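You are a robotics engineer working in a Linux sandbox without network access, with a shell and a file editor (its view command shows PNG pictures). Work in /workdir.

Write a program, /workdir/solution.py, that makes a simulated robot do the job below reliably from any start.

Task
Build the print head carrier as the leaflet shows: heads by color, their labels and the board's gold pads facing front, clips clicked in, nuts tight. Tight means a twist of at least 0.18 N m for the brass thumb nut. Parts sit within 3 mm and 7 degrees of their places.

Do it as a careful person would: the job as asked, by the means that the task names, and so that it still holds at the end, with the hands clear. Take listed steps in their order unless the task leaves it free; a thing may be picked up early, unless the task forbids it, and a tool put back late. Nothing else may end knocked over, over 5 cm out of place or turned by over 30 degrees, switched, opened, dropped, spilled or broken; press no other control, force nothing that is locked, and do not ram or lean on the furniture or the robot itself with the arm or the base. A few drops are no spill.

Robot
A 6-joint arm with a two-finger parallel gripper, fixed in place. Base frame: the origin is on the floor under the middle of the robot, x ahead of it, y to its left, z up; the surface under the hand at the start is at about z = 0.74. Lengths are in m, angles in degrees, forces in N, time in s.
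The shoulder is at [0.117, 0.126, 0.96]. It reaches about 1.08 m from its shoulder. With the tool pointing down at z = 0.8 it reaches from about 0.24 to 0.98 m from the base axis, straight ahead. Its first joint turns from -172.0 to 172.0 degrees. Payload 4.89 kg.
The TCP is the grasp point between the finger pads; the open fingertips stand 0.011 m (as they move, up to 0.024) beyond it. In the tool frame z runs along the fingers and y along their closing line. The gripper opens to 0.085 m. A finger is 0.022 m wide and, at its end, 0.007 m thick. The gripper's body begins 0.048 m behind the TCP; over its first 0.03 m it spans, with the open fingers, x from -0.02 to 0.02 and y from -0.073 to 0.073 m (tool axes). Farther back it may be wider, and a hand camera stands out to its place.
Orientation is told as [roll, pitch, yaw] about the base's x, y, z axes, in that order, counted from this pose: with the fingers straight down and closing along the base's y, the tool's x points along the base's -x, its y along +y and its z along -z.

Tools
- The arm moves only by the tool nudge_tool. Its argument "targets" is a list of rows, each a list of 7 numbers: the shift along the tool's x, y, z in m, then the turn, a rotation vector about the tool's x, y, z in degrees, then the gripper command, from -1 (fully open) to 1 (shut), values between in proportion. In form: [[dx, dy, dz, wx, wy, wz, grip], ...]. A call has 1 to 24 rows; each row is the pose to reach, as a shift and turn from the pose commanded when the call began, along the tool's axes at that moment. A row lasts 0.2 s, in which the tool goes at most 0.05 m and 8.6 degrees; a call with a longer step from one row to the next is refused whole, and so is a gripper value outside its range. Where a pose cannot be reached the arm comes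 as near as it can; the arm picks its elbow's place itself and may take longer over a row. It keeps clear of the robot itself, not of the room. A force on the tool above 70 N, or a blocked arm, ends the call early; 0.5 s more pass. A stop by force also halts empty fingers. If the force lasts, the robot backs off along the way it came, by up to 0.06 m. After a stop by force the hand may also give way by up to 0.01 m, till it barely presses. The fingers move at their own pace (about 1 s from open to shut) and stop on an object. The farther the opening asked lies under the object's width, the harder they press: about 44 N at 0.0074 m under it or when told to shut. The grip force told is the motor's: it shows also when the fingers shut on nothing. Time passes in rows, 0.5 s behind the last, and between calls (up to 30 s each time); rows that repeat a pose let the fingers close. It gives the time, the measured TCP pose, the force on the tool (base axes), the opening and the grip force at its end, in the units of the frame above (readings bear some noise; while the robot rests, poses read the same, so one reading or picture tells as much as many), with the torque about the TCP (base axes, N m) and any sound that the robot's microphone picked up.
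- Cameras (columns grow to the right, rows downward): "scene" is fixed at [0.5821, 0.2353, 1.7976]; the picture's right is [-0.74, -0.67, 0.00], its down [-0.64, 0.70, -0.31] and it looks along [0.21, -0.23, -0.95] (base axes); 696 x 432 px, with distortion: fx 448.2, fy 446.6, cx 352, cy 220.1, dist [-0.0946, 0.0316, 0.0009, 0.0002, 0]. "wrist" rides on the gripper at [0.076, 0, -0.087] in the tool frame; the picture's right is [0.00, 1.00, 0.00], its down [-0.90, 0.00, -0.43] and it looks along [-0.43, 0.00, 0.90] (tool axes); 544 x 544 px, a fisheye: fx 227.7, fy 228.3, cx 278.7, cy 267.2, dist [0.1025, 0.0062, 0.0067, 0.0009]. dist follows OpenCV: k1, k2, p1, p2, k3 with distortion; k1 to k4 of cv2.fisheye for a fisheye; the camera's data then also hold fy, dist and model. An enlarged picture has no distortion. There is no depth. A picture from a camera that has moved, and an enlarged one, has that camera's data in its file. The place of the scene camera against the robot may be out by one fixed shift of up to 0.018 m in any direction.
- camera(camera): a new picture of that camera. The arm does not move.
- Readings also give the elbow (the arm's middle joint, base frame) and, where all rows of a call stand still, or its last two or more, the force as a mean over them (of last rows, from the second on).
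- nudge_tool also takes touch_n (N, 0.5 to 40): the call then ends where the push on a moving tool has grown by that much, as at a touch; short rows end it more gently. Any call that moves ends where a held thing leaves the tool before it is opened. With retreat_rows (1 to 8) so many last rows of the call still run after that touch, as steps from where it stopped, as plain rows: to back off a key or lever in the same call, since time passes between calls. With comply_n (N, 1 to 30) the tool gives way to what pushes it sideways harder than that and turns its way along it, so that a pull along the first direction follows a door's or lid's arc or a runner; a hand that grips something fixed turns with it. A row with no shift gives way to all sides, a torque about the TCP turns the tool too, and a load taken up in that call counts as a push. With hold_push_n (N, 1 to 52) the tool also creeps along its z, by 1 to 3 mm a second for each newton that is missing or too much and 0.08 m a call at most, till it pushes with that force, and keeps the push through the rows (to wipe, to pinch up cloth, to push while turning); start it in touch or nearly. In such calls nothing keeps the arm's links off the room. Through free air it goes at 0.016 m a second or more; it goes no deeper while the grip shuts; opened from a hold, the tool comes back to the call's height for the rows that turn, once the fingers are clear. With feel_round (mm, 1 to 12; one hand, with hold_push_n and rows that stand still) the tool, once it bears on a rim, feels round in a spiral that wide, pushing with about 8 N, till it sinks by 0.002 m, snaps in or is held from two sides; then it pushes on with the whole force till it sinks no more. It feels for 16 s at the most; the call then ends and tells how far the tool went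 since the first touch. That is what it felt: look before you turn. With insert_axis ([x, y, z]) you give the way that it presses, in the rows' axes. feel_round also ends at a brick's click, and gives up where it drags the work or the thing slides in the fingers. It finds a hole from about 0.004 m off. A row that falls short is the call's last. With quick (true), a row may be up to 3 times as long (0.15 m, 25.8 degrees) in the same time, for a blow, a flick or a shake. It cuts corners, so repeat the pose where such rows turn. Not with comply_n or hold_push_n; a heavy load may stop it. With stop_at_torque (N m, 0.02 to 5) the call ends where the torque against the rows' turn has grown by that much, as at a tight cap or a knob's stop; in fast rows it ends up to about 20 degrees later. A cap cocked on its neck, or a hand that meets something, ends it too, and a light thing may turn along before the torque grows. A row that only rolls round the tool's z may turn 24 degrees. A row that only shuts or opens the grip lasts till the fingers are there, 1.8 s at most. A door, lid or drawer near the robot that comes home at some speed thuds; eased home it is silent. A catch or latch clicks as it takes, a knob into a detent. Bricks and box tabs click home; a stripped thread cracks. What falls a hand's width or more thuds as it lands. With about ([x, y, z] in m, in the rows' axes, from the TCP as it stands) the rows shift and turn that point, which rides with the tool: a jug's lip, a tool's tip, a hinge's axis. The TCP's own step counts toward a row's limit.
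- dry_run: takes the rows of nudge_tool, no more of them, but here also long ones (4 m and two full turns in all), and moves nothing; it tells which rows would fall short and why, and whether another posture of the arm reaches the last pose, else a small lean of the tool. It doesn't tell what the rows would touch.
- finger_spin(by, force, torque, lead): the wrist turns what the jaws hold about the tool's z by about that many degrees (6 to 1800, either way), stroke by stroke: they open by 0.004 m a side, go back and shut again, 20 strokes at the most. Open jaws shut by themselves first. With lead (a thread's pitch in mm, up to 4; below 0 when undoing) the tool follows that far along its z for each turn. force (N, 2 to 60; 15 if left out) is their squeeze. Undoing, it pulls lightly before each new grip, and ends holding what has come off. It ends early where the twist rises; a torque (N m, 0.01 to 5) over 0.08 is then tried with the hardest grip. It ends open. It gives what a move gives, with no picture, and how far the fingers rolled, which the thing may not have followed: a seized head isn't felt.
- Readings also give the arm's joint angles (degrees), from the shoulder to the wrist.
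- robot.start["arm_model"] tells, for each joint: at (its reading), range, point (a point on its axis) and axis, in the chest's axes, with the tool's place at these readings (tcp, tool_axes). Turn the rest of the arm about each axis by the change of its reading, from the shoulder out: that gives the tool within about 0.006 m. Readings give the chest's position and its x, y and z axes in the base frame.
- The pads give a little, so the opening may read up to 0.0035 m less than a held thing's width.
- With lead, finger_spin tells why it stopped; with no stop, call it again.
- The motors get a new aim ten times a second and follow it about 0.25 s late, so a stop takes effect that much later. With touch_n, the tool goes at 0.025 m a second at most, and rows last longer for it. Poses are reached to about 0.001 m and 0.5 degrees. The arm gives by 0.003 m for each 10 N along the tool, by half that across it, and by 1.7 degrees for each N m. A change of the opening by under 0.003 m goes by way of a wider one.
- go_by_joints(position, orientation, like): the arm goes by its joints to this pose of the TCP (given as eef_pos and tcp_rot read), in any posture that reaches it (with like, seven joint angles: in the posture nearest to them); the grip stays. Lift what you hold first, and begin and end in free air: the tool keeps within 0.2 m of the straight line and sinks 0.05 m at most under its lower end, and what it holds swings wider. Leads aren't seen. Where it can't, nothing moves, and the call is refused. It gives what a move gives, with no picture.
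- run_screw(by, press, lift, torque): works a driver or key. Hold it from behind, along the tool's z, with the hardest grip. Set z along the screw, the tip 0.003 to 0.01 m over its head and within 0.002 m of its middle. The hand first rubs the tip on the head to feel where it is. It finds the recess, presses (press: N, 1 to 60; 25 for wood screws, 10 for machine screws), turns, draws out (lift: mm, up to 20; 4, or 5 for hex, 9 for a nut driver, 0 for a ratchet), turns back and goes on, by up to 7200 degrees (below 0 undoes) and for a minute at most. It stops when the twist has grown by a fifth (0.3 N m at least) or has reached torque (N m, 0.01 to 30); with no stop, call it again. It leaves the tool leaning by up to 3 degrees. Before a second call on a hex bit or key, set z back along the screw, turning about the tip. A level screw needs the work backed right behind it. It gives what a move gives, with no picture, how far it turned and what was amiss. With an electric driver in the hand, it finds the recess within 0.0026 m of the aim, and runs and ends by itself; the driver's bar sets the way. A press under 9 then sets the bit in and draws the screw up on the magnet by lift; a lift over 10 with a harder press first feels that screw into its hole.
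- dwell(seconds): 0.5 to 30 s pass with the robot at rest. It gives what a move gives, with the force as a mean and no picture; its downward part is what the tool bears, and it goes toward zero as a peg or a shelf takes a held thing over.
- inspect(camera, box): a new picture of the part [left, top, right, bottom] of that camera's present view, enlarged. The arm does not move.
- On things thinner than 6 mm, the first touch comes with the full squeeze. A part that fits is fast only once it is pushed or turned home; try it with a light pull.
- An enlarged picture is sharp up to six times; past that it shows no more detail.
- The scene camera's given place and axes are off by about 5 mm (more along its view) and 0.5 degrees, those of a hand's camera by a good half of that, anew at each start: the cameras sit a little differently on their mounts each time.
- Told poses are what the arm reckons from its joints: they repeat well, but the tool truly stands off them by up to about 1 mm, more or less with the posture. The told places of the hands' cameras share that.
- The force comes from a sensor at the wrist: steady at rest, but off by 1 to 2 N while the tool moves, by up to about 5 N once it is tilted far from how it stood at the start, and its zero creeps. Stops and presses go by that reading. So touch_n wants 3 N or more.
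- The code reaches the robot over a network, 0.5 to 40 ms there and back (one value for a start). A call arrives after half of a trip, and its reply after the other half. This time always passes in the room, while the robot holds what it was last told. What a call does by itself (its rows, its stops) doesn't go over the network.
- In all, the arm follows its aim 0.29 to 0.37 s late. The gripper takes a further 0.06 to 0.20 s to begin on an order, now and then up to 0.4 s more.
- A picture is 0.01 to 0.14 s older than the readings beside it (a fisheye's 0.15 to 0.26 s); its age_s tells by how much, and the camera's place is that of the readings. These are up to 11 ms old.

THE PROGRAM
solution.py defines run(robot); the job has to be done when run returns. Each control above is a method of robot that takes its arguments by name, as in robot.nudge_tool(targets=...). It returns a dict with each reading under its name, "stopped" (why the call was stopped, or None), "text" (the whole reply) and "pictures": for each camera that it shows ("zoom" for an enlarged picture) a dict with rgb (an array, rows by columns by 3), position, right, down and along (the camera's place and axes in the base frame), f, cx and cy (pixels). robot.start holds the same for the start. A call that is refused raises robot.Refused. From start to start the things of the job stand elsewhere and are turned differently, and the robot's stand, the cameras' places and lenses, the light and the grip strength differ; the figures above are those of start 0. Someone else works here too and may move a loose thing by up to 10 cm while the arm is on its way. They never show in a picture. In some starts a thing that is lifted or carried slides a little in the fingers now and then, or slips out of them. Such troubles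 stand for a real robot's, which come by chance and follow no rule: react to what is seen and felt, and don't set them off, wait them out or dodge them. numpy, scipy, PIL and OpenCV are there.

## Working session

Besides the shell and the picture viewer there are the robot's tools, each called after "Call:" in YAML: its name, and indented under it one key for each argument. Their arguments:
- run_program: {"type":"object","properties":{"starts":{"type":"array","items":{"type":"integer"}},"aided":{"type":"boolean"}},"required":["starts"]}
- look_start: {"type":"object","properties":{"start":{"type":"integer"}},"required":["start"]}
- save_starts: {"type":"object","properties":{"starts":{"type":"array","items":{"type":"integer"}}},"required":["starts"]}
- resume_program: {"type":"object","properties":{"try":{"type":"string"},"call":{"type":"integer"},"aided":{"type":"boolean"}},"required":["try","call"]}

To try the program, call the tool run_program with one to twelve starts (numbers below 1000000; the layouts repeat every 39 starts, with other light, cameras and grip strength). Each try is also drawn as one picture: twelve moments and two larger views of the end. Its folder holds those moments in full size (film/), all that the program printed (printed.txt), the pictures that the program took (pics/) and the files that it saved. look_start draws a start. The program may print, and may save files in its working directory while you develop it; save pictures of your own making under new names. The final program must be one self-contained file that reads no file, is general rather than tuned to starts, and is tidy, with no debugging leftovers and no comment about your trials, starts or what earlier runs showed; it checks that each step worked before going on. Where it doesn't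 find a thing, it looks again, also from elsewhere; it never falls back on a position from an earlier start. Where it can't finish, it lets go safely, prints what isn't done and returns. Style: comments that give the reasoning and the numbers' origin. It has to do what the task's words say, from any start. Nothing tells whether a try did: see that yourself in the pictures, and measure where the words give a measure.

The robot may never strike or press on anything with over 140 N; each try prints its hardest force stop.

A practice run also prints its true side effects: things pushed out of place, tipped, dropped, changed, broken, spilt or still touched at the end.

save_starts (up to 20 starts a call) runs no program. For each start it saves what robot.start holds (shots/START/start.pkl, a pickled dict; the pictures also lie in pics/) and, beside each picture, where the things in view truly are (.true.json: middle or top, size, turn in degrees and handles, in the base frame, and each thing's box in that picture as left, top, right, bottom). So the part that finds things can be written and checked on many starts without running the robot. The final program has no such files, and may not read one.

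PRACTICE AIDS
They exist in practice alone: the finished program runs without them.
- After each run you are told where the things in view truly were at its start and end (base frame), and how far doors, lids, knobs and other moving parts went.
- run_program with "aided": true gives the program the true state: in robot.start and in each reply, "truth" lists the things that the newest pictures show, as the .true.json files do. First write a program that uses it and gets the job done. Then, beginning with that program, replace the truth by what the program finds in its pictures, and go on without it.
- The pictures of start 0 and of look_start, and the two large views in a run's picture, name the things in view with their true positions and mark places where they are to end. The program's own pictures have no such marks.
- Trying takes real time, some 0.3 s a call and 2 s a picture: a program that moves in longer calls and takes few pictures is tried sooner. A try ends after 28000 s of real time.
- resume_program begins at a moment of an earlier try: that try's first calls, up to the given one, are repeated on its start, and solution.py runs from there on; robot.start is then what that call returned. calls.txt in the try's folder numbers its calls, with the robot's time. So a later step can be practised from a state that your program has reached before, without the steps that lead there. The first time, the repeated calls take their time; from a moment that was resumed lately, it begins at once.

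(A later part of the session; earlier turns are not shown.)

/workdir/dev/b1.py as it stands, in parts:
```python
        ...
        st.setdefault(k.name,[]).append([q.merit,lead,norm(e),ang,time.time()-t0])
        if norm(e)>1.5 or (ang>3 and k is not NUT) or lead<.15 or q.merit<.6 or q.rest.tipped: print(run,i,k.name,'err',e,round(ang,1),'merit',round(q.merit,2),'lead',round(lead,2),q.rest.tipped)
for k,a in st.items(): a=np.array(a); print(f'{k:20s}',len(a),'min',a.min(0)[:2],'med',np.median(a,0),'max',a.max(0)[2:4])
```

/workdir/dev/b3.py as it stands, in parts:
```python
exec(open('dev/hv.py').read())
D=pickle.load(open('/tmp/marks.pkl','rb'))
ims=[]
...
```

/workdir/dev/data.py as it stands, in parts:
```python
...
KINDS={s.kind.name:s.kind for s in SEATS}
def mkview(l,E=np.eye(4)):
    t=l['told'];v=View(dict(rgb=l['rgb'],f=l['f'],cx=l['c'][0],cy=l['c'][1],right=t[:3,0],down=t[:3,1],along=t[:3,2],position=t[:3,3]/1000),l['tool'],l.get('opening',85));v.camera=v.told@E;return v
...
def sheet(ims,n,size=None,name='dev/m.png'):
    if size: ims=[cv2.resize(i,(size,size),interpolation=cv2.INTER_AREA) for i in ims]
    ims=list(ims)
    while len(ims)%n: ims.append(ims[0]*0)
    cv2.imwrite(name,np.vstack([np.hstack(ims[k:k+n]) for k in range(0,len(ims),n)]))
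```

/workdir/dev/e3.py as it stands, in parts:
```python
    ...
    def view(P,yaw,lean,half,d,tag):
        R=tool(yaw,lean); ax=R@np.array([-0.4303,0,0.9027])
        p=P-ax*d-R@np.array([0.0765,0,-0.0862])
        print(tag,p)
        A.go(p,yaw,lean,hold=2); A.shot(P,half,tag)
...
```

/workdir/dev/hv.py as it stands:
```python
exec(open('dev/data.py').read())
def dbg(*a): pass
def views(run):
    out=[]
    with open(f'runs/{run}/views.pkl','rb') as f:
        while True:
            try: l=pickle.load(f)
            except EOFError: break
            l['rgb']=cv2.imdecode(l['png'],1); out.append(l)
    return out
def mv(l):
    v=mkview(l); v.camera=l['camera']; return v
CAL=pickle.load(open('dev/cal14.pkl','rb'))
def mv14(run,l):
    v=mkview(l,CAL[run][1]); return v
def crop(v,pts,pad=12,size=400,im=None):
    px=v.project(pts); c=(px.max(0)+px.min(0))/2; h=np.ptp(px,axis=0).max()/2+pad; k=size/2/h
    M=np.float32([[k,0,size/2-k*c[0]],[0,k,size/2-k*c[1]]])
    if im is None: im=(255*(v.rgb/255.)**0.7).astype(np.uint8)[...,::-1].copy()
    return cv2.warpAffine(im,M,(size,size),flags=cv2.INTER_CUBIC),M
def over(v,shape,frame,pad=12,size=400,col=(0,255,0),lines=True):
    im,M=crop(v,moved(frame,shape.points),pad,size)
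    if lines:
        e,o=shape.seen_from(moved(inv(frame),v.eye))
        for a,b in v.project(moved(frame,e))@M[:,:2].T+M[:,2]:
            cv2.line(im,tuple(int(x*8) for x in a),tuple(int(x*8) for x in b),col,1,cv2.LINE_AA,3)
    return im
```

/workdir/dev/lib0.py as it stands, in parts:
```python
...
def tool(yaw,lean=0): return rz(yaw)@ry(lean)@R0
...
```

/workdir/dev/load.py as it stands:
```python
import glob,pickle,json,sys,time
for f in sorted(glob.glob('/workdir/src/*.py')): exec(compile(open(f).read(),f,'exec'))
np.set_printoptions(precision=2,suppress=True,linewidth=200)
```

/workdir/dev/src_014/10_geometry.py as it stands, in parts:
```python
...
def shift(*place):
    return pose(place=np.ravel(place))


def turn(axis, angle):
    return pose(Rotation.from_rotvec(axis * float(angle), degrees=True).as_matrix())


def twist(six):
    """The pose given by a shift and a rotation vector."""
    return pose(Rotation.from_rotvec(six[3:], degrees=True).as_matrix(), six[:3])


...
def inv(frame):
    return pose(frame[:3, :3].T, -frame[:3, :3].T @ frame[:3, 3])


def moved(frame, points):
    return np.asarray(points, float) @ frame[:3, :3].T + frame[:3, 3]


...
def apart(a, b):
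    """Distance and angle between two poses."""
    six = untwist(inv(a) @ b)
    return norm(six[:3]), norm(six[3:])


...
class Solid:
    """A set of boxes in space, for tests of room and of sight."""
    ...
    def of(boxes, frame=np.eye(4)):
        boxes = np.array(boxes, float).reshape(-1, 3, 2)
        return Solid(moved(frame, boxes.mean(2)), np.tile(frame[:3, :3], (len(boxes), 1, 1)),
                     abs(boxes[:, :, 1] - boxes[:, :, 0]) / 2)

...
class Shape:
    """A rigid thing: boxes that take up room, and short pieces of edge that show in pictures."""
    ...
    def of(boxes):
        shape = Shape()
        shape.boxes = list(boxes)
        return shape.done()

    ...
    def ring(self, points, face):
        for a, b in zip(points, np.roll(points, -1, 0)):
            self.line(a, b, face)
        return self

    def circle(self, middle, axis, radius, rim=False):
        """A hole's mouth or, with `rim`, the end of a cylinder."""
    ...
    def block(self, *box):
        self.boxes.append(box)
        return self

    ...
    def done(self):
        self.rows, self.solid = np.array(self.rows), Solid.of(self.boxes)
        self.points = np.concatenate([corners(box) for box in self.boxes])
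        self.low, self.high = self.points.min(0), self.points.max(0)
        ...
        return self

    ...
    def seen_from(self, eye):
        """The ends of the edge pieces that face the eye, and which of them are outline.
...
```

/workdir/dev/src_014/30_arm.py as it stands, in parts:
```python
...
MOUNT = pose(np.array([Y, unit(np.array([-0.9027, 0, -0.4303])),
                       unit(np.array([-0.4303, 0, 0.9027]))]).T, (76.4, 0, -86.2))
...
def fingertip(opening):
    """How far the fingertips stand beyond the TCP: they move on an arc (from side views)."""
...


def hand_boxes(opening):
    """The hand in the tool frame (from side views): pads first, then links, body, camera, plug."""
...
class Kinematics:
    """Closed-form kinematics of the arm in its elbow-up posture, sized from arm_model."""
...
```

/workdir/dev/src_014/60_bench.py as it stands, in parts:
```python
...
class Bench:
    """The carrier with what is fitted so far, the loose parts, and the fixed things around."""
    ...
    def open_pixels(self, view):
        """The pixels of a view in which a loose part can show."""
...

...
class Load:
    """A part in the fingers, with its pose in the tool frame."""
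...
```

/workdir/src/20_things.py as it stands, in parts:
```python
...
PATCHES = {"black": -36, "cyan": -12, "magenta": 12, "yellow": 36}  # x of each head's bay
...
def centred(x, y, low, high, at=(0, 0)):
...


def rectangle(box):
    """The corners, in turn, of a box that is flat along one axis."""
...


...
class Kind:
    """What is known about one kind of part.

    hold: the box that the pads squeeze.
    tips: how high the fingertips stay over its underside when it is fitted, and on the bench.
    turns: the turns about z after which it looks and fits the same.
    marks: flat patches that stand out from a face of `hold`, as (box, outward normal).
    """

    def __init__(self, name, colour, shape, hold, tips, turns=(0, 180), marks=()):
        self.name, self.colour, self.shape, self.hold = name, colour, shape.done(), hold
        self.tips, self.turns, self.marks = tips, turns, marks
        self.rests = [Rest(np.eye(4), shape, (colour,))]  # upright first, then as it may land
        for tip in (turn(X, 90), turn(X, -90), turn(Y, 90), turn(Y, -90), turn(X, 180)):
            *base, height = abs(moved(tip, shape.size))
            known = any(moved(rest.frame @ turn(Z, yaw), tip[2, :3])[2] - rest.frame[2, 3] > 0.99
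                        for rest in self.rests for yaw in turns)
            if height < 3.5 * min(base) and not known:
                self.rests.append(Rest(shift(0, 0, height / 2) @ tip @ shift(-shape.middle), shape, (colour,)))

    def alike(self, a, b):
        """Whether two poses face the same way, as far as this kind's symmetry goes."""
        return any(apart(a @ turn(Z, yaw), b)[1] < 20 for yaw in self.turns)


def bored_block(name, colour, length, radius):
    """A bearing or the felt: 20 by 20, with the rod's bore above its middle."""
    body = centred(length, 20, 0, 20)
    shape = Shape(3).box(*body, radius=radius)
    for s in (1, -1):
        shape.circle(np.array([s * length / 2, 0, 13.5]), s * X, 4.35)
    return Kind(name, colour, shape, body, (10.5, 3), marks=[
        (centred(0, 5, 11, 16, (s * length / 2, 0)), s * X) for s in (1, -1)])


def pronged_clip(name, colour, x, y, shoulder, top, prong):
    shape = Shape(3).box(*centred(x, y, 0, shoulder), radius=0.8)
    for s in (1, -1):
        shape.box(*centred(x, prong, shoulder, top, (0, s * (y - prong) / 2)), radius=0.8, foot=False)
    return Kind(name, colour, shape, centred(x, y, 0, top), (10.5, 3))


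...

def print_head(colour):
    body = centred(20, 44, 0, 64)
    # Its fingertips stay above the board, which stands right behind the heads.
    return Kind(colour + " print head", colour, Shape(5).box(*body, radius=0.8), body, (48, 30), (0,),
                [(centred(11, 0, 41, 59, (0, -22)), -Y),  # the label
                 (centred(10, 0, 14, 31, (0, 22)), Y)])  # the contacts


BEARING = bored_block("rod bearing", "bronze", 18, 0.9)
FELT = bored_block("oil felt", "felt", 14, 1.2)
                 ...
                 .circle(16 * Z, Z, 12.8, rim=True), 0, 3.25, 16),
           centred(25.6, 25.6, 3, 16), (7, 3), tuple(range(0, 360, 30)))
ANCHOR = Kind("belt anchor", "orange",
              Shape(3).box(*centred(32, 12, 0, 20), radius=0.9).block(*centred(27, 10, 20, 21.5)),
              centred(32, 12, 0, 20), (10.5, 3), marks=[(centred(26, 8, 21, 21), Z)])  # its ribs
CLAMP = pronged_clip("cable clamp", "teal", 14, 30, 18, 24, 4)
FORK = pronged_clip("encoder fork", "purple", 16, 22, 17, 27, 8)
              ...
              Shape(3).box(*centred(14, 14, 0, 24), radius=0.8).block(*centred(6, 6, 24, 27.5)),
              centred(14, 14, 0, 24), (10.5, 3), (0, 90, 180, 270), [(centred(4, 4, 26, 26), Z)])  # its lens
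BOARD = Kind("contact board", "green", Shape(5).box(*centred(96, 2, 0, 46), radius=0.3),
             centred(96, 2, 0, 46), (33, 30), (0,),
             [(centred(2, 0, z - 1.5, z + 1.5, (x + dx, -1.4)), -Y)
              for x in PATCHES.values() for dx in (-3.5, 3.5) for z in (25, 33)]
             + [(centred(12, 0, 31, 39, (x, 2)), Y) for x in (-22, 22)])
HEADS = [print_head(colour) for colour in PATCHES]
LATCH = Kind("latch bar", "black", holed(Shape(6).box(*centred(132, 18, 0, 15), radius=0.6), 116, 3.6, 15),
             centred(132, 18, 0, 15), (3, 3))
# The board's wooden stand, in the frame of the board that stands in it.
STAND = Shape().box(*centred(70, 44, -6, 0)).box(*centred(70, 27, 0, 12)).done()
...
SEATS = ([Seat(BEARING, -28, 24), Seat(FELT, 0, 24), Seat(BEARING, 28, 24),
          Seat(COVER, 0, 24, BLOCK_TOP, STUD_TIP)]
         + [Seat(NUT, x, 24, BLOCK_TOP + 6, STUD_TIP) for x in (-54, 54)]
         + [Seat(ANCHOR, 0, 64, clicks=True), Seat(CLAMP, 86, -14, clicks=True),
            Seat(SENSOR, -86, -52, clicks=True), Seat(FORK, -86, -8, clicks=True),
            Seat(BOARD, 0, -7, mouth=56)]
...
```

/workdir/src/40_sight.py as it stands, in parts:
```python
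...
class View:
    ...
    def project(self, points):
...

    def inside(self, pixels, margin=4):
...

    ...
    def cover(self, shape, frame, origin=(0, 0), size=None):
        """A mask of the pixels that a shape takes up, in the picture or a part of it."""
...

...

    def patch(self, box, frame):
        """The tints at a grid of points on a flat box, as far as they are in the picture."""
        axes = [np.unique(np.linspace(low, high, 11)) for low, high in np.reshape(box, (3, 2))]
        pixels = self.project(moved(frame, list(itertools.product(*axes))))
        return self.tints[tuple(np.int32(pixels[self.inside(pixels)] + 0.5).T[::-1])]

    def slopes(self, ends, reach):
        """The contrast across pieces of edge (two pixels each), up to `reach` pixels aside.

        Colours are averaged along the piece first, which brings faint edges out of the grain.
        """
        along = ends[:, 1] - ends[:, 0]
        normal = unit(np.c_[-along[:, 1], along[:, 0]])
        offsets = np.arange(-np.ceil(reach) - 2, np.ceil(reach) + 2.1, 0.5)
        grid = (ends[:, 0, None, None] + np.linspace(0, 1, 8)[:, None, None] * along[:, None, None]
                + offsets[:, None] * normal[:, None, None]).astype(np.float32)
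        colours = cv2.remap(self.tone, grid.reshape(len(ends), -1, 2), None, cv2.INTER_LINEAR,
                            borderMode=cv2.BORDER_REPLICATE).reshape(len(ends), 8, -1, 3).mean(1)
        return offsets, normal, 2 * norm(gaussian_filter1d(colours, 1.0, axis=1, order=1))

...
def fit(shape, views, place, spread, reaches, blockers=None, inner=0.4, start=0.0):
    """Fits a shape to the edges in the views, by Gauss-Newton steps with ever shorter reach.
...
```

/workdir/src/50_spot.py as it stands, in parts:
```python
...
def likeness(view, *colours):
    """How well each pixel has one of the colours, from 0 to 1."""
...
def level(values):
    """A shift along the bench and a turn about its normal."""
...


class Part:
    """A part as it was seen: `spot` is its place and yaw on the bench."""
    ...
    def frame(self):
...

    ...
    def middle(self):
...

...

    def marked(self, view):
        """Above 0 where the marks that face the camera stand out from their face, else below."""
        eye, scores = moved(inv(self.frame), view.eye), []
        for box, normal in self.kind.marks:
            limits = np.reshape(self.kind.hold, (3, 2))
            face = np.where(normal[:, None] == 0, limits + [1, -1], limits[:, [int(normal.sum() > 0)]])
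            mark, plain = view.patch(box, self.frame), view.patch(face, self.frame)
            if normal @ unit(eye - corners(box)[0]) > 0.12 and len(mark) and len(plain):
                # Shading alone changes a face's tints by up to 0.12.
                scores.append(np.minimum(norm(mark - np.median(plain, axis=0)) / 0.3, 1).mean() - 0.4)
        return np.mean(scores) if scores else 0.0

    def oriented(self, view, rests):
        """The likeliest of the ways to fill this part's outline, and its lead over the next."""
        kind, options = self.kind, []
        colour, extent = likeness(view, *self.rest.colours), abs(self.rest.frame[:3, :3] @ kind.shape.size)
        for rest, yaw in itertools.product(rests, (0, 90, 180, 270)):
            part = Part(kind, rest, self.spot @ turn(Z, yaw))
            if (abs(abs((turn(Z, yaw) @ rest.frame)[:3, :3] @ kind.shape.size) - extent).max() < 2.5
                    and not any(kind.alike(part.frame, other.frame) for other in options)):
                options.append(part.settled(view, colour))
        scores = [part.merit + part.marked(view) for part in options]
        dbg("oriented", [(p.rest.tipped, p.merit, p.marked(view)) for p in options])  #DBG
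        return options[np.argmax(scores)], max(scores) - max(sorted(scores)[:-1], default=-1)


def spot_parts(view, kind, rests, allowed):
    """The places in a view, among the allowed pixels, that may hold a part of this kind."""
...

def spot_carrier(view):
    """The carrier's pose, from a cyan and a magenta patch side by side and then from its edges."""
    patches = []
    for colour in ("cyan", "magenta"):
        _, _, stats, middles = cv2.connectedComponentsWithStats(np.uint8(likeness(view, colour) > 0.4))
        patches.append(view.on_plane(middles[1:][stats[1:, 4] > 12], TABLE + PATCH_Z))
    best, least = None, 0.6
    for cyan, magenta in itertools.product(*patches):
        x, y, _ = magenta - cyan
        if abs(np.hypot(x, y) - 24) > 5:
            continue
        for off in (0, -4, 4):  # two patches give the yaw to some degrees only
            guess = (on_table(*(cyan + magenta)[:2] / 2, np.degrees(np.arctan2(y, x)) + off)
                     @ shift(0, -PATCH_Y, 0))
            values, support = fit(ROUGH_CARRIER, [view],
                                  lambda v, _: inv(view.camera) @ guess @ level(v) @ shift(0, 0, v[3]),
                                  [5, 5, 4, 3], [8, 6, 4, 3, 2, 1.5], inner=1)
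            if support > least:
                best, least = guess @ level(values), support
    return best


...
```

View /workdir/dev/m.png

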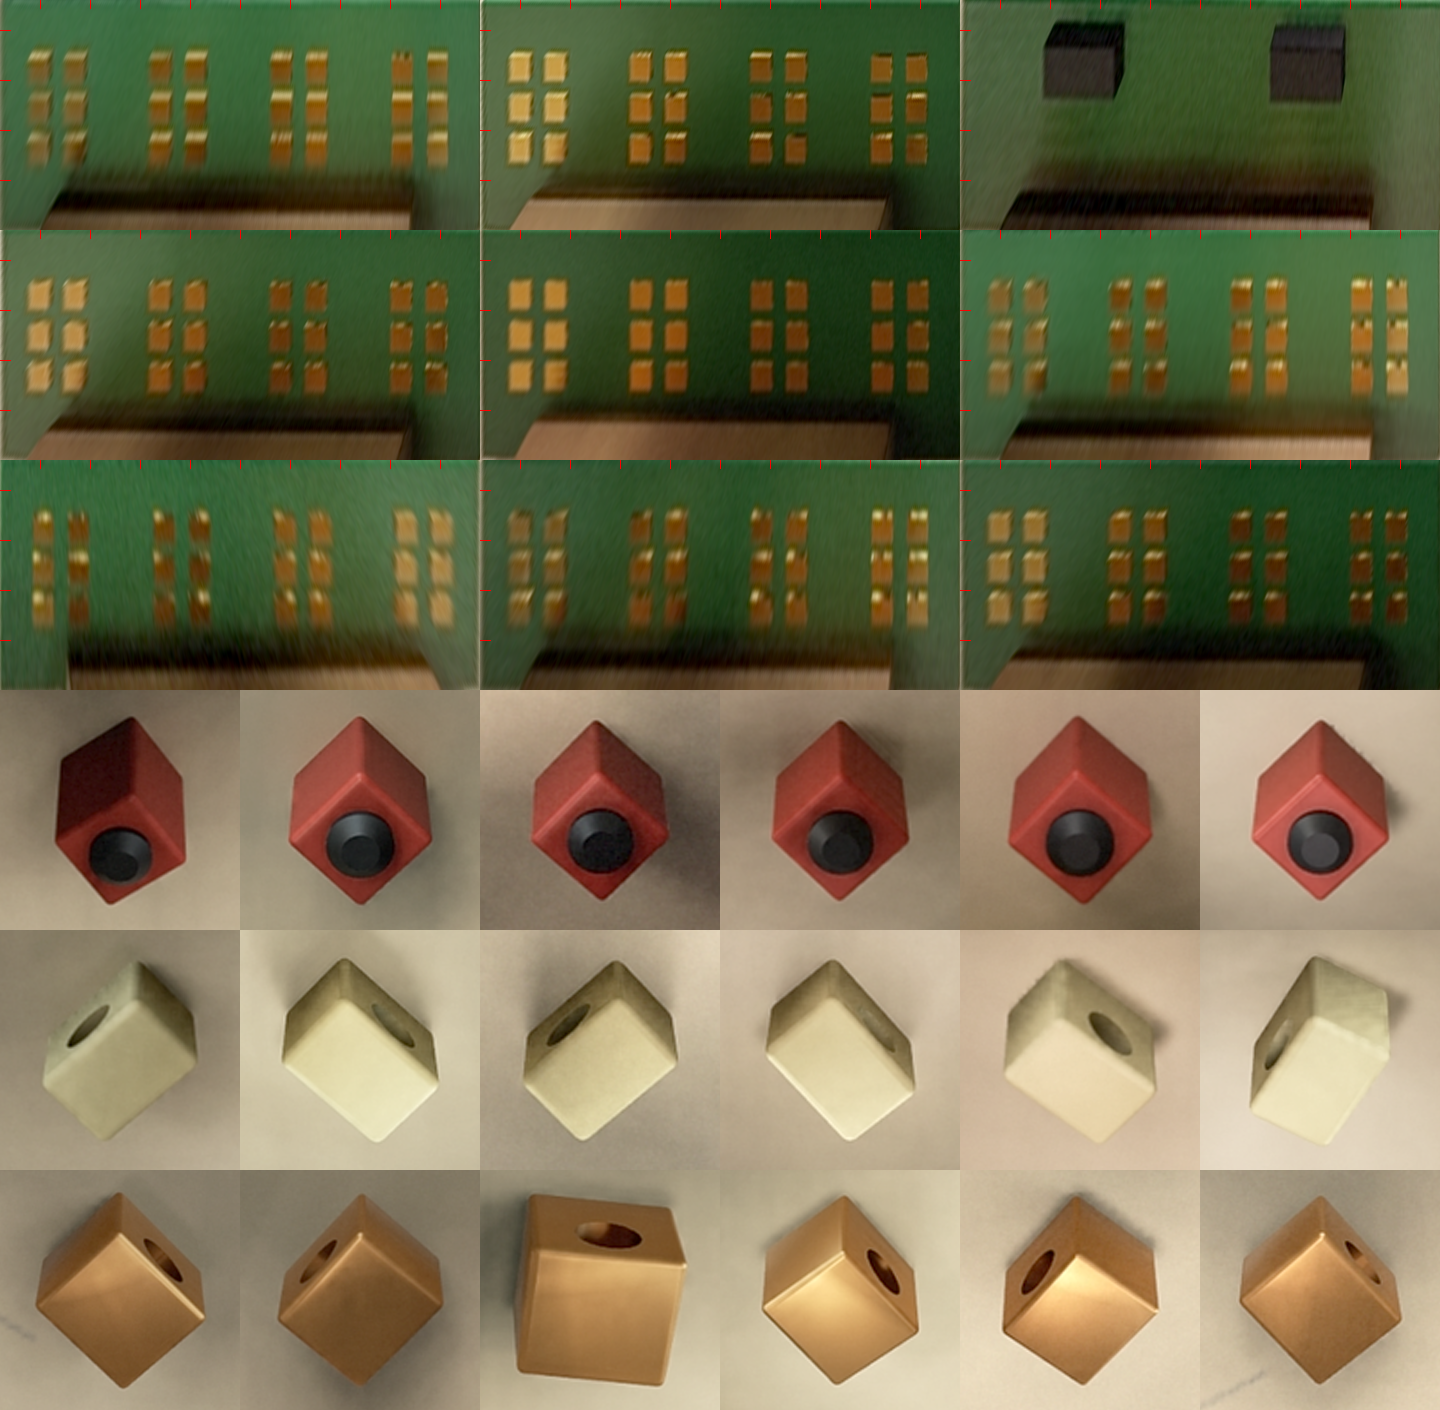

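```bash
cd /workdir; python3 - <<'E'
p='src/20_things.py'; s=open(p).read()
s=s.replace('''    marks: flat patches that stand out from a face of `hold`, as (box, outward normal).
''','''    marks: the edges of what tells its sides apart.
''')
s=s.replace("turns=(0, 180), marks=()):","turns=(0, 180), marks=None):")
s=s.replace("self.tips, self.turns, self.marks = tips, turns, marks","self.tips, self.turns, self.marks = tips, turns, marks and marks.block(*hold).done()")
a=s.index('def bored_block'); b=s.index('def pronged_clip')
s=s[:a]+'''def bored_block(name, colour, length, radius):
    """A bearing or the felt: 20 by 20, with the rod's bore above its middle."""
    body = centred(length, 20, 0, 20)
    shape, marks = Shape(3).box(*body, radius=radius), Shape()
    for edges, s in itertools.product((shape, marks), (1, -1)):
        edges.circle(np.array([s * length / 2, 0, 13.5]), s * X, 4.35)
    return Kind(name, colour, shape, body, (10.5, 3), marks=marks)


'''+s[b:]
a=s.index('def print_head'); b=s.index('BEARING =')
s=s[:a]+'''def patches(*boxes):
    """The borders of flat patches, each on the side of a part that it faces."""
    shape = Shape()
    for box in boxes:
        points = rectangle(box)
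        shape.ring(points, (np.ptp(points, axis=0) == 0) * np.sign(points[0]))
    return shape


def print_head(colour):
    body = centred(20, 44, 0, 64)
    label, contacts = centred(16, 0, 34, 61, (0, -22)), centred(14, 0, 12, 38, (0, 22))
    # Its fingertips stay above the board, which stands right behind the heads.
    return Kind(colour + " print head", colour, Shape(5).box(*body, radius=0.8), body, (48, 30), (0,),
                patches(label, contacts))


'''+s[b:]
s=s.replace('''centred(32, 12, 0, 20), (10.5, 3), marks=[(centred(26, 8, 21, 21), Z)])  # its ribs''','''centred(32, 12, 0, 20), (10.5, 3),
              marks=patches(*(centred(1.6, 8, 21, 21, (3.2 * k, 0)) for k in range(-3, 4))))  # ribs''')
s=s.replace('[(centred(4, 4, 26, 26), Z)])  # its lens','Shape().circle(24 * Z, Z, 5))  # its lens')
a=s.index('             [(centred(2, 0, z - 1.5'); b=s.index('HEADS =')
s=s[:a]+'''             patches(*(centred(4, 0, z - 2.5, z + 2.5, (x + dx, -1.2))  # pads in front, chips behind
                       for x in PATCHES.values() for dx in (-3.5, 3.5) for z in (25, 33)),
                     *(centred(14, 0, 31, 41, (x, 2.5)) for x in (-22, 22))))
'''+s[b:]
open(p,'w').write(s)
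p='src/40_sight.py'; s=open(p).read()
a=s.index('    def patch('); b=s.index('    def slopes')
s=s[:a]+s[b:]
open(p,'w').write(s)
p='src/50_spot.py'; s=open(p).read()
a=s.index('    def marked('); b=s.index('    def oriented')
s=s[:a]+'''    def marked(self, view):
        """Up to 0.6 if the marks that face the camera show, down to -0.4 if not; 0 if none face it."""
        if not self.kind.marks:
            return 0.0
        ends = view.project(moved(self.frame, self.kind.marks.seen_from(moved(inv(self.frame), view.eye))[0]))
        ends = ends[view.inside(ends).all(1)]
        return view.edges(ends, 1.5)[2].mean() - 0.4 if len(ends) else 0.0

'''+s[b:]
open(p,'w').write(s)
E
sed -i 's/if norm(e)>1.5 or/if norm(e)>2.6 or/; s/lead<.15/lead<.3/; s/q.merit<.6/q.merit<.5/' dev/b1.py; python3 dev/b1.py | grep -v moved
```

```text
014_start0 99 yellow print head err [ 2.05 -1.24] 179.3 merit 0.94 lead 0.01 0
014_start2 51 belt anchor err [ 0.62 -0.77] 0.5 merit 0.49 lead 1.76 0
014_start2 81 black print head err [-0.63  0.59] 1.4 merit 0.66 lead 0.16 0
014_start3 24 oil felt none
014_start4 17 rod bearing none
014_start4 18 rod bearing none
014_start6 40 rod bearing err [-12.81  -1.11] 7.5 merit 0.93 lead 1.19 0
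rod bearing          22 min [0.8  0.76] med [0.92 1.07 0.76 0.43 0.19] max [12.86  7.5 ]
oil felt             10 min [0.56 1.76] med [0.65 2.24 0.95 0.73 0.2 ] max [1.89 2.94]
bearing cover        10 min [0.73 1.73] med [0.84 1.84 0.88 0.29 0.25] max [1.38 0.63]
brass thumb nut      20 min [0.8 1.8] med [0.93 1.93 0.71 2.52 0.28] max [ 1.5  14.03]
belt anchor          10 min [0.49 1.61] med [0.61 1.77 0.92 0.29 0.17] max [1.57 1.51]
cable clamp          10 min [0.83 1.83] med [0.94 1.94 0.94 0.33 0.17] max [1.63 1.05]
line sensor          10 min [0.73 1.82] med [0.86 2.02 0.8  0.81 0.17] max [2.15 1.86]
encoder fork         10 min [0.9 1.9] med [0.96 1.96 0.85 0.42 0.17] max [1.57 0.86]
contact board        10 min [0.65 0.58] med [0.77 0.67 0.67 0.23 0.3 ] max [1.66 0.49]
black print head     11 min [0.66 0.16] med [0.85 0.51 0.7  0.58 0.26] max [1.49 1.38]
cyan print head      11 min [0.84 0.44] med [0.92 0.64 0.91 0.21 0.2 ] max [1.7  1.45]
magenta print head   10 min [0.88 0.37] med [0.95 0.64 0.75 0.56 0.21] max [1.64 1.03]
yellow print head    10 min [0.88 0.01] med [0.95 0.77 0.96 0.35 0.19] max [  2.4  179.25]
latch bar            11 min [0.82 1.82] med [0.96 1.96 1.11 0.25 0.3 ] max [2.51 0.51]
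```

```bash
cd /workdir; cat > dev/b4.py <<'E'
exec(open('dev/hv.py').read())
ims=[]
for run,i in [('014_start0',51),('014_start2',51),('014_start3',57),('014_start6',77),('014_start0',99),('014_start2',81),('014_start3',24),('014_start3',22)]:
    l=views(run)[i]; k=KINDS[l['tag'][5:]]; v=mv14(run,l); B=Bench(CAL[run][0])
    c=spot_parts(v,k,k.rests[:1],B.open_pixels(v)); print([round(p.merit,2) for p in c])
    if not c: ims.append(cv2.resize(v.rgb[...,::-1],(360,360))); continue
    p=max(c,key=lambda p:p.merit); col=likeness(v,k.colour); print(cv2.mean(col,v.cover(k.shape,p.frame))[0])
    ims.append(over(v,k.shape,p.frame,size=360))
sheet(ims,4)
E
python3 dev/b4.py
```

```text
[np.float64(0.55)]
0.9044485050397968
[np.float64(0.49), np.float64(0.49), np.float64(0.49), np.float64(0.49)]
0.7432629820477566
[np.float64(0.54)]
0.8704663395234422
[np.float64(0.55)]
0.8984814124588745
[np.float64(0.94)]
0.9307011708742015
[np.float64(0.66)]
0.496995212635825
[np.float64(0.75)]
0.619666271729404
[np.float64(0.56)]
0.4338673733772354
```

View /workdir/dev/m.png

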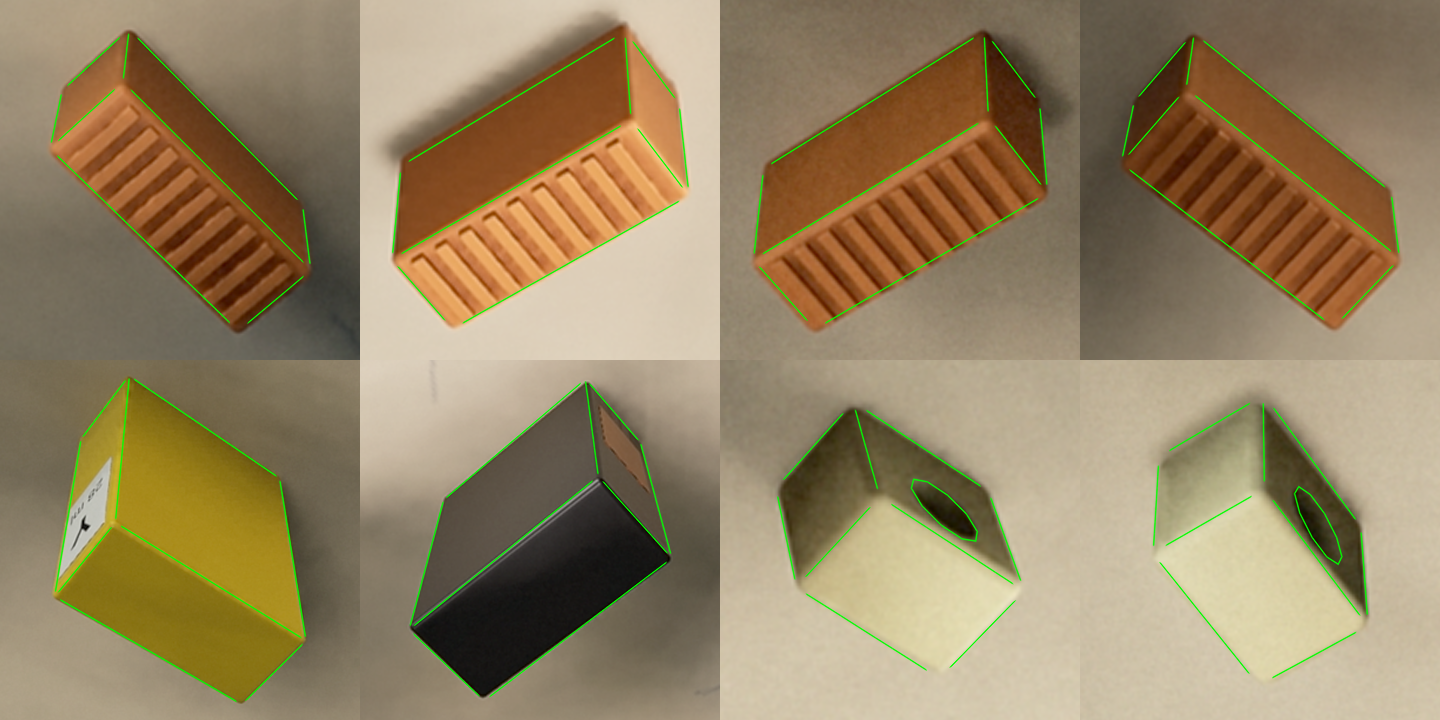

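```bash
cd /workdir; cat > dev/b5.py <<'E'
exec(open('dev/hv.py').read())
D=pickle.load(open('/tmp/marks.pkl','rb'))
A=[(mkview(l,E),F) for n,l,E,F in D if 'anchor' in n]
for H in (20,20.5,21,21.5,22):
  o=[]
  for r in (0.3,0.6,0.9):
    S=Shape(3).box(*centred(32,12,0,H),radius=r).done()
    o.append(np.mean([fit(S,[v],lambda x,_:inv(v.camera)@F@level(x),[3,3,10],[1.5,1,.7,.5],[v.hand])[1] for v,F in A]))
  print(H,np.round(o,2))
Hs=[(mkview(l,E),F,KINDS[n]) for n,l,E,F in D if 'head' in n]
for y in (22,22.2,22.4,22.6,22.8):
  for w in(0,):
    M=patches(centred(16,0,34,61,(0,-y)),centred(14,0,12,38,(0,y))).block(*HEADS[0].hold).done()
    o=[]
    for v,F,k in Hs:
        k.marks=M; o.append([Part(k,k.rests[0],F).marked(v),Part(k,k.rests[0],F@turn(Z,180)).marked(v),moved(inv(F),v.eye)[1]>0])
    o=np.array(o); 
    for side in(0,1): a=o[o[:,2]==side]; print(y,'back' if side else 'front',a.mean(0)[:2],np.sort(a[:,0]-a[:,1])[:4])
E
python3 dev/b5.py
```

```text
20 [0.96 0.9  0.65]
20.5 [0.99 0.95 0.87]
21 [0.99 1.   0.98]
21.5 [0.96 1.   1.  ]
22 [0.88 0.99 1.  ]
22 front [ 0.39 -0.18] [-0.01  0.4   0.41  0.42]
22 back [ 0.53 -0.16] [0.16 0.32 0.37 0.44]
22.2 front [ 0.44 -0.16] [0.27 0.4  0.45 0.51]
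22.2 back [ 0.53 -0.06] [-0.    0.33  0.43  0.47]
22.4 front [ 0.39 -0.08] [0.13 0.26 0.28 0.41]
22.4 back [0.46 0.  ] [0.17 0.2  0.2  0.23]
22.6 front [ 0.24 -0.03] [-0.14  0.    0.09  0.1 ]
22.6 back [0.24 0.03] [-0.11 -0.09 -0.04 -0.04]
22.8 front [0.22 0.04] [-0.34 -0.09 -0.04  0.02]
22.8 back [0.11 0.06] [-0.43 -0.15 -0.15 -0.12]
```

```bash
cd /workdir; python3 - <<'E'
p='src/20_things.py'; s=open(p).read()
a=s.index('ANCHOR ='); b=s.index('CLAMP =')
s=s[:a]+'''ANCHOR = Kind("belt anchor", "orange", Shape(3).box(*centred(32, 12, 0, 21)), centred(32, 12, 0, 21), (10.5, 3),
              marks=patches(*(centred(1.6, 8, 21.8, 21.8, (3.2 * k, 0)) for k in range(-3, 4))))  # ribs
'''+s[b:]
s=s.replace("centred(16, 0, 34, 61, (0, -22)), centred(14, 0, 12, 38, (0, 22))","centred(16, 0, 34, 61, (0, -22.2)), centred(14, 0, 12, 38, (0, 22.1))")
open(p,'w').write(s)
E
python3 dev/b1.py all | grep -v "moved 0"; python3 - <<'E'
exec(open('/workdir/dev/load.py').read())
for k in dict.fromkeys(s.kind for s in SEATS): print(k.name,[(r.tipped,r.frame[2,:3].round().tolist()) for r in k.rests])
import pickle
st=pickle.load(open('shots/0/start.pkl','rb')); print(st['arm_model']['range']); K=Kinematics(st); print(vars(K))
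E
```

```text
014_start0 39 brass thumb nut err [ 1.39 -0.54] 1.0 merit 0.93 lead 0.1 0
014_start0 45 brass thumb nut err [0.55 0.2 ] 3.0 merit 0.93 lead 0.1 0
014_start0 63 line sensor err [2.13 0.3 ] 1.9 merit 0.82 lead 0.24 0
014_start0 93 magenta print head err [ 1.63 -0.15] 0.8 merit 0.95 lead 0.22 0
014_start0 99 yellow print head err [ 2.05 -1.24] 0.7 merit 0.94 lead 0.23 0
014_start0 105 latch bar err [1.74 0.17] 0.3 merit 0.98 lead 0.1 0
014_start1 39 brass thumb nut err [-0.62  0.55] 1.0 merit 0.94 lead 0.11 0
014_start1 111 latch bar err [0.05 1.23] 0.1 merit 0.93 lead 0.09 0
014_start1 112 latch bar err [-0.21  0.5 ] 0.2 merit 0.95 lead 0.1 0
014_start10 21 oil felt err [-0.35  1.53] 0.4 merit 0.88 lead 0.28 0
014_start10 39 brass thumb nut err [-0.79  0.9 ] 4.0 merit 0.93 lead 0.1 0
014_start10 108 latch bar err [-0.09  2.5 ] 0.2 merit 0.94 lead 0.09 0
014_start11 21 oil felt err [-0.41 -0.83] 0.7 merit 0.64 lead 0.27 0
014_start11 45 brass thumb nut err [ 0.23 -1.19] 0.0 merit 0.93 lead 0.12 0
014_start11 51 belt anchor err [ 0.59 -0.76] 0.5 merit 0.94 lead 0.06 0
014_start11 93 magenta print head err [ 0.15 -0.46] 0.6 merit 0.95 lead 0.25 0
014_start11 105 latch bar err [ 1.11 -0.07] 0.3 merit 0.97 lead 0.1 0
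014_start12 52 brass thumb nut err [-0.12 -0.27] 0.0 merit 0.94 lead 0.1 0
014_start12 106 magenta print head err [ 0.46 -0.5 ] 0.1 merit 0.96 lead 0.02 0
014_start12 118 latch bar err [ 0.83 -1.07] 0.5 merit 0.97 lead 0.1 0
014_start2 21 oil felt err [1.84 0.43] 0.1 merit 0.57 lead 0.23 0
014_start2 45 brass thumb nut err [1.75 0.83] 180.0 merit 0.82 lead 0.02 2
014_start2 81 black print head err [-0.63  0.59] 1.4 merit 0.66 lead 0.19 0
014_start2 105 latch bar err [ 0.63 -0.31] 0.5 merit 0.96 lead 0.1 0
014_start3 22 oil felt err [-0.35 -0.12] 2.4 merit 0.56 lead 0.06 0
014_start3 24 oil felt none
014_start3 51 brass thumb nut err [-0.11 -0.55] 0.0 merit 0.93 lead 0.11 0
014_start3 114 latch bar err [ 0.54 -0.33] 0.2 merit 0.93 lead 0.09 0
014_start4 17 rod bearing none
014_start4 18 rod bearing none
014_start4 260 cyan print head err [0.31 0.67] 0.4 merit 0.88 lead 0.27 0
014_start4 278 latch bar err [-0.32  1.45] 0.3 merit 0.97 lead 0.1 0
014_start6 40 rod bearing err [-12.81  -1.11] 7.5 merit 0.93 lead 0.79 0
014_start6 52 brass thumb nut err [ 0.76 -0.1 ] 4.0 merit 0.91 lead 0.23 0
014_start6 56 brass thumb nut err [ 0.54 -0.33] 0.0 merit 0.91 lead 0.22 0
014_start6 110 black print head err [-0.47  0.59] 1.2 merit 0.81 lead 0.24 0
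014_start6 149 magenta print head err [0.31 0.91] 0.3 merit 0.95 lead 0.19 0
014_start6 161 latch bar err [0.35 0.59] 0.4 merit 0.82 lead 0.08 0
014_start9 42 brass thumb nut err [-0.12  0.64] 1.0 merit 0.93 lead 0.1 0
014_start9 48 brass thumb nut err [0.02 0.03] 13.0 merit 0.92 lead 0.1 0
014_start9 90 cyan print head err [ 0.12 -0.87] 1.4 merit 0.85 lead 0.25 0
014_start9 96 magenta print head err [ 0.24 -0.82] 1.0 merit 0.96 lead 0.27 0
014_start9 121 latch bar err [ 0.11 -0.49] 0.0 merit 0.97 lead 0.1 0
rod bearing          22 min [0.8  0.39] med [0.92 0.6  0.76 0.43 0.65] max [12.86  7.5 ]
oil felt             10 min [0.56 0.06] med [0.65 0.35 0.95 0.73 0.75] max [1.89 2.94]
bearing cover        10 min [0.73 0.34] med [0.84 0.44 0.88 0.29 1.2 ] max [1.38 0.63]
brass thumb nut      20 min [0.82 0.02] med [0.93 0.17 0.71 2.52 0.8 ] max [  1.94 180.  ]
belt anchor          10 min [0.86 0.06] med [0.94 0.39 0.78 0.36 0.81] max [1.57 0.76]
cable clamp          10 min [0.83 0.49] med [0.94 0.57 0.94 0.33 0.99] max [1.63 1.05]
line sensor          10 min [0.73 0.24] med [0.86 0.43 0.8  0.81 0.51] max [2.15 1.86]
encoder fork         10 min [0.9  0.33] med [0.96 0.38 0.85 0.42 0.72] max [1.57 0.86]
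contact board        10 min [0.65 0.58] med [0.77 0.67 0.67 0.23 1.09] max [1.66 0.49]
black print head     11 min [0.66 0.19] med [0.85 0.42 0.7  0.58 1.6 ] max [1.49 1.38]
cyan print head      11 min [0.84 0.25] med [0.92 0.39 0.91 0.21 1.45] max [1.7  1.45]
magenta print head   10 min [0.88 0.02] med [0.95 0.29 0.75 0.56 1.39] max [1.64 1.03]
yellow print head    10 min [0.88 0.23] med [0.95 0.38 0.96 0.35 1.31] max [2.4  1.12]
latch bar            11 min [0.82 0.08] med [0.96 0.1  1.11 0.25 1.33] max [2.51 0.51]
rod bearing [(0, [0.0, 0.0, 1.0]), (1, [0.0, 1.0, 0.0]), (1, [-1.0, 0.0, 0.0]), (2, [0.0, 0.0, -1.0])]
oil felt [(0, [0.0, 0.0, 1.0]), (1, [0.0, 1.0, 0.0]), (1, [-1.0, 0.0, 0.0]), (2, [0.0, 0.0, -1.0])]
bearing cover [(0, [0.0, 0.0, 1.0]), (1, [0.0, 1.0, 0.0]), (2, [0.0, 0.0, -1.0])]
brass thumb nut [(0, [0.0, 0.0, 1.0]), (1, [0.0, 1.0, 0.0]), (2, [0.0, 0.0, -1.0])]
belt anchor [(0, [0.0, 0.0, 1.0]), (1, [0.0, 1.0, 0.0]), (1, [-1.0, 0.0, 0.0]), (2, [0.0, 0.0, -1.0])]
cable clamp [(0, [0.0, 0.0, 1.0]), (1, [0.0, 1.0, 0.0]), (1, [-1.0, 0.0, 0.0]), (2, [0.0, 0.0, -1.0])]
line sensor [(0, [0.0, 0.0, 1.0]), (1, [0.0, 1.0, 0.0]), (2, [0.0, 0.0, -1.0])]
encoder fork [(0, [0.0, 0.0, 1.0]), (1, [0.0, 1.0, 0.0]), (1, [-1.0, 0.0, 0.0]), (2, [0.0, 0.0, -1.0])]
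contact board [(0, [0.0, 0.0, 1.0]), (1, [0.0, 1.0, 0.0]), (1, [0.0, -1.0, 0.0])]
black print head [(0, [0.0, 0.0, 1.0]), (1, [0.0, 1.0, 0.0]), (1, [0.0, -1.0, 0.0]), (1, [-1.0, 0.0, 0.0]), (1, [1.0, 0.0, 0.0]), (2, [0.0, 0.0, -1.0])]
cyan print head [(0, [0.0, 0.0, 1.0]), (1, [0.0, 1.0, 0.0]), (1, [0.0, -1.0, 0.0]), (1, [-1.0, 0.0, 0.0]), (1, [1.0, 0.0, 0.0]), (2, [0.0, 0.0, -1.0])]
magenta print head [(0, [0.0, 0.0, 1.0]), (1, [0.0, 1.0, 0.0]), (1, [0.0, -1.0, 0.0]), (1, [-1.0, 0.0, 0.0]), (1, [1.0, 0.0, 0.0]), (2, [0.0, 0.0, -1.0])]
yellow print head [(0, [0.0, 0.0, 1.0]), (1, [0.0, 1.0, 0.0]), (1, [0.0, -1.0, 0.0]), (1, [-1.0, 0.0, 0.0]), (1, [1.0, 0.0, 0.0]), (2, [0.0, 0.0, -1.0])]
latch bar [(0, [0.0, 0.0, 1.0]), (1, [0.0, 1.0, 0.0]), (2, [0.0, 0.0, -1.0])]
[[-170.0, 170.0], [-95.0, 112.0], [0.0, 0.0], [2.0, 164.0], [-66.0, 273.0], [-170.0, 170.0], [-175.0, 175.0]]
{'base': array([ 60.1,  -0.1, 960. ]), 'upper': np.float64(425.02549423615335), 'fore': np.float64(392.07861338984867), 'aside': np.float64(133.91928000000001), 'link': np.float64(100.01310999999997), 'tool': np.float64(242.00794), 'roll_limit': 172.0}
```

```bash
cd /workdir; python3 - <<'E'
p='src/20_things.py'; s=open(p).read()
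s=s.replace('''centred(25.6, 25.6, 3, 16), (7, 3), tuple(range(0, 360, 30)))''','''centred(25.6, 25.6, 3, 16), (7, 3), tuple(range(0, 360, 30)), Shape().circle(0 * Z, -Z, 5))''')
s=s.replace('''# The board's wooden stand''','''del LATCH.rests[-1]  # it is the same either way up
# The board's wooden stand''')
open(p,'w').write(s)
p='src/50_spot.py'; s=open(p).read()
s=s.replace('''def spot_carrier(view):''','''def spot_held(view, mount, load, standing):
    """How a part sits in the fingers: its pose in the tool frame, and the support for it.

    One picture says little about depth. While the part still stands on the bench its height is
    known, so the picture gives its place along the pads. A later change is a slide downward.
    """
    camera, down = inv(mount), -view.tool[2, :3]
    pads = shift(0, 0, fingertip(view.opening) - 6) @ turn(Y, np.degrees(np.arctan2(down[0], down[2])))
    blockers = [Solid.of(hand_boxes(view.opening)[:2 if load.kind is BOARD else 11], camera)]

    def place(v, _):
        return camera @ pads @ twist(v) @ inv(pads) @ load.held

    if standing:
        trials = [([2, 0.4, 0.3, 0.3, 0.3, 0.5], x * X, abs(x) / 200) for x in (0, -2, 2, -4, 4)]
    else:
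        trials = [([0.25, 0.3, 0.25, 0.2, 0.2, 0.3], 0 * Z, 0)]
        trials += [([0.25, 0.3, 4, 0.2, 1.5, 0.3], z * Z, 0.04 + z / 300) for z in (0, 3, 6, 9, 13)]
    results = []
    for spread, start, doubt in trials:
        values, support = fit(load.shape, [view], place, spread, [2, 1.5, 1, 0.7, 0.5], blockers,
                              start=np.r_[start, 0, 0, 0])
        results.append((support - doubt - (not standing) * max(0, abs(values[0]) - 0.5) / 5, support, values))
    _, support, values = max(results, key=lambda result: result[0])
    dbg("in hand", "A" if standing else "B", values, support, [(r[2][0], r[2][2], r[1]) for r in results] if support < 0.8 else "")  #DBG
    return mount @ place(values, 0), support


def spot_carrier(view):''')
open(p,'w').write(s)
E
cat > dev/b6.py <<'E'
exec(open('dev/hv.py').read())
last=[0]
def dbg(*a): last[0]=a
st={}
for r in sorted(glob.glob('runs/014_*')):
    run=r[5:]; L=views(run); mount=MOUNT@CAL[run][1]
    for i,l in enumerate(L):
        if l['tag'] not in 'AB': continue
        k=KINDS[l['kind']]; v=mv14(run,l)
        if l['tag']=='A':
            load=Load(k,l['held'],0); h,s=spot_held(v,mount,load,True); A=np.r_[last[0][2],s]; load.held=h if s>.6 else load.held
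            if s<.7: print(run,i,k.name,'A',A)
        else:
            h,s=spot_held(v,mount,load,False); Bv=np.r_[last[0][2],s]; st.setdefault(k.name,[]).append(np.r_[A[[0,6]],Bv[[0,2,4,6]]])
            if s<.8 or abs(Bv[2])>.5 or abs(Bv[0])>.5 or abs(Bv[4])>.7: print(run,i,k.name,'A',A[[0,2,6]],'B',Bv[[0,2,4,6]])
for k,a in st.items(): print(f'{k:20s} med',np.median(a,0),'sd',np.std(a,0))
E
python3 dev/b6.py
```

```text
014_start0 48 brass thumb nut A [-1.13 -0.03  0.86] B [-0.06  0.71  0.55  1.  ]
014_start0 53 belt anchor A [0.11 0.46 0.03 0.01 0.01 0.01 0.44]
014_start0 54 belt anchor A [0.11 0.03 0.44] B [0.01 0.09 0.01 0.65]
014_start1 50 brass thumb nut A [-0.3  -0.07 -0.03 -0.01 -0.04  0.    0.64]
014_start10 36 bearing cover A [-0.97  0.32  1.  ] B [ 0.61  0.01 -0.05  1.  ]
014_start10 111 latch bar A [-1.78  0.06  0.73] B [-0.01  0.01  0.    0.44]
014_start11 41 brass thumb nut A [-0.65  0.07 -0.04  0.   -0.04 -0.    0.67]
014_start12 49 bearing cover A [-0.46  0.32  0.83] B [ 0.61  0.01 -0.07  1.  ]
014_start12 55 brass thumb nut A [-0.6  -0.09  0.91] B [-0.05  0.76  0.73  1.  ]
014_start12 73 cable clamp A [-1.25  0.14  1.  ] B [-0.11  2.13  0.28  1.  ]
014_start12 97 black print head A [-0.47  0.41  1.  ] B [-0.21  4.12 -0.    1.  ]
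014_start2 36 bearing cover A [-1.06  0.54  0.96] B [ 0.59 -0.03  0.02  0.96]
014_start2 47 brass thumb nut A [-0.55 -0.19  0.    0.01  0.03  0.    0.66]
014_start3 48 brass thumb nut A [-0.77 -0.08  0.81] B [-0.06  0.82  0.77  0.86]
014_start3 54 brass thumb nut A [-0.24 -0.02  0.87] B [-0.05  0.67  0.62  1.  ]
014_start3 71 line sensor A [-0.68  0.09  0.   -0.03 -0.05  0.08  0.48]
014_start4 43 rod bearing A [-1.06 -0.05  1.  ] B [ 0.61  0.54 -0.02  1.  ]
014_start4 55 brass thumb nut A [-0.2  -0.12  1.  ] B [-0.05  0.66  0.86  1.  ]
014_start4 233 cable clamp A [-1.08  0.13  1.  ] B [-0.03  3.56 -0.08  1.  ]
014_start4 281 latch bar A [-0.39 -0.04  0.97] B [-0.03  0.69 -3.15  1.  ]
014_start6 43 rod bearing A [-0.72 -0.06  0.99] B [-0.    2.86  0.26  1.  ]
014_start6 59 brass thumb nut A [ 0.42 -0.05  0.77] B [-0.05  0.85  0.78  1.  ]
014_start6 164 latch bar A [-1.34  0.23  0.85] B [0.91 1.62 1.39 0.91]
014_start9 33 rod bearing A [0.03 0.03 1.  ] B [-0.03  2.46  0.49  1.  ]
014_start9 39 bearing cover A [-0.91  0.31  0.91] B [ 0.7  -0.08 -0.07  1.  ]
014_start9 45 brass thumb nut A [-0.28 -0.1   1.  ] B [-0.06  0.81  1.03  1.  ]
014_start9 57 belt anchor A [-0.7  -0.14  0.97] B [0.07 1.62 1.44 0.96]
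rod bearing          med [-0.51  1.   -0.02  0.02 -0.01  1.  ] sd [0.32 0.01 0.14 0.8  0.12 0.  ]
oil felt             med [-0.26  0.97 -0.03  0.06 -0.02  1.  ] sd [0.47 0.03 0.03 0.02 0.01 0.02]
bearing cover        med [-0.36  0.93  0.06  0.01  0.03  0.99] sd [0.43 0.05 0.36 0.06 0.06 0.02]
brass thumb nut      med [-0.48  0.87 -0.02  0.02 -0.01  1.  ] sd [0.41 0.12 0.04 0.38 0.38 0.05]
belt anchor          med [-0.7   1.    0.03 -0.07  0.01  1.  ] sd [0.6  0.17 0.15 0.54 0.45 0.11]
cable clamp          med [-0.69  1.   -0.03  0.06 -0.02  1.  ] sd [0.36 0.01 0.05 1.17 0.1  0.  ]
line sensor          med [ 0.03  1.   -0.03  0.02 -0.02  1.  ] sd [0.64 0.05 0.05 0.05 0.01 0.  ]
encoder fork         med [-0.61  1.   -0.03  0.01  0.02  1.  ] sd [0.35 0.01 0.03 0.03 0.03 0.  ]
contact board        med [-0.25  1.    0.    0.    0.01  1.  ] sd [0.6  0.03 0.04 0.03 0.02 0.02]
black print head     med [-0.72  1.   -0.04  0.07  0.01  1.  ] sd [0.31 0.   0.07 1.22 0.04 0.  ]
cyan print head      med [ 0.05  1.   -0.08  0.08  0.06  1.  ] sd [0.38 0.   0.04 0.04 0.04 0.  ]
magenta print head   med [ 0.1   1.   -0.08  0.1   0.08  1.  ] sd [0.59 0.   0.05 0.06 0.05 0.  ]
yellow print head    med [ 0.01  1.   -0.05  0.01  0.12  1.  ] sd [0.53 0.   0.06 0.05 0.07 0.  ]
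latch bar            med [-0.49  0.99 -0.    0.05  0.02  1.  ] sd [0.5  0.08 0.28 0.49 1.08 0.17]
```

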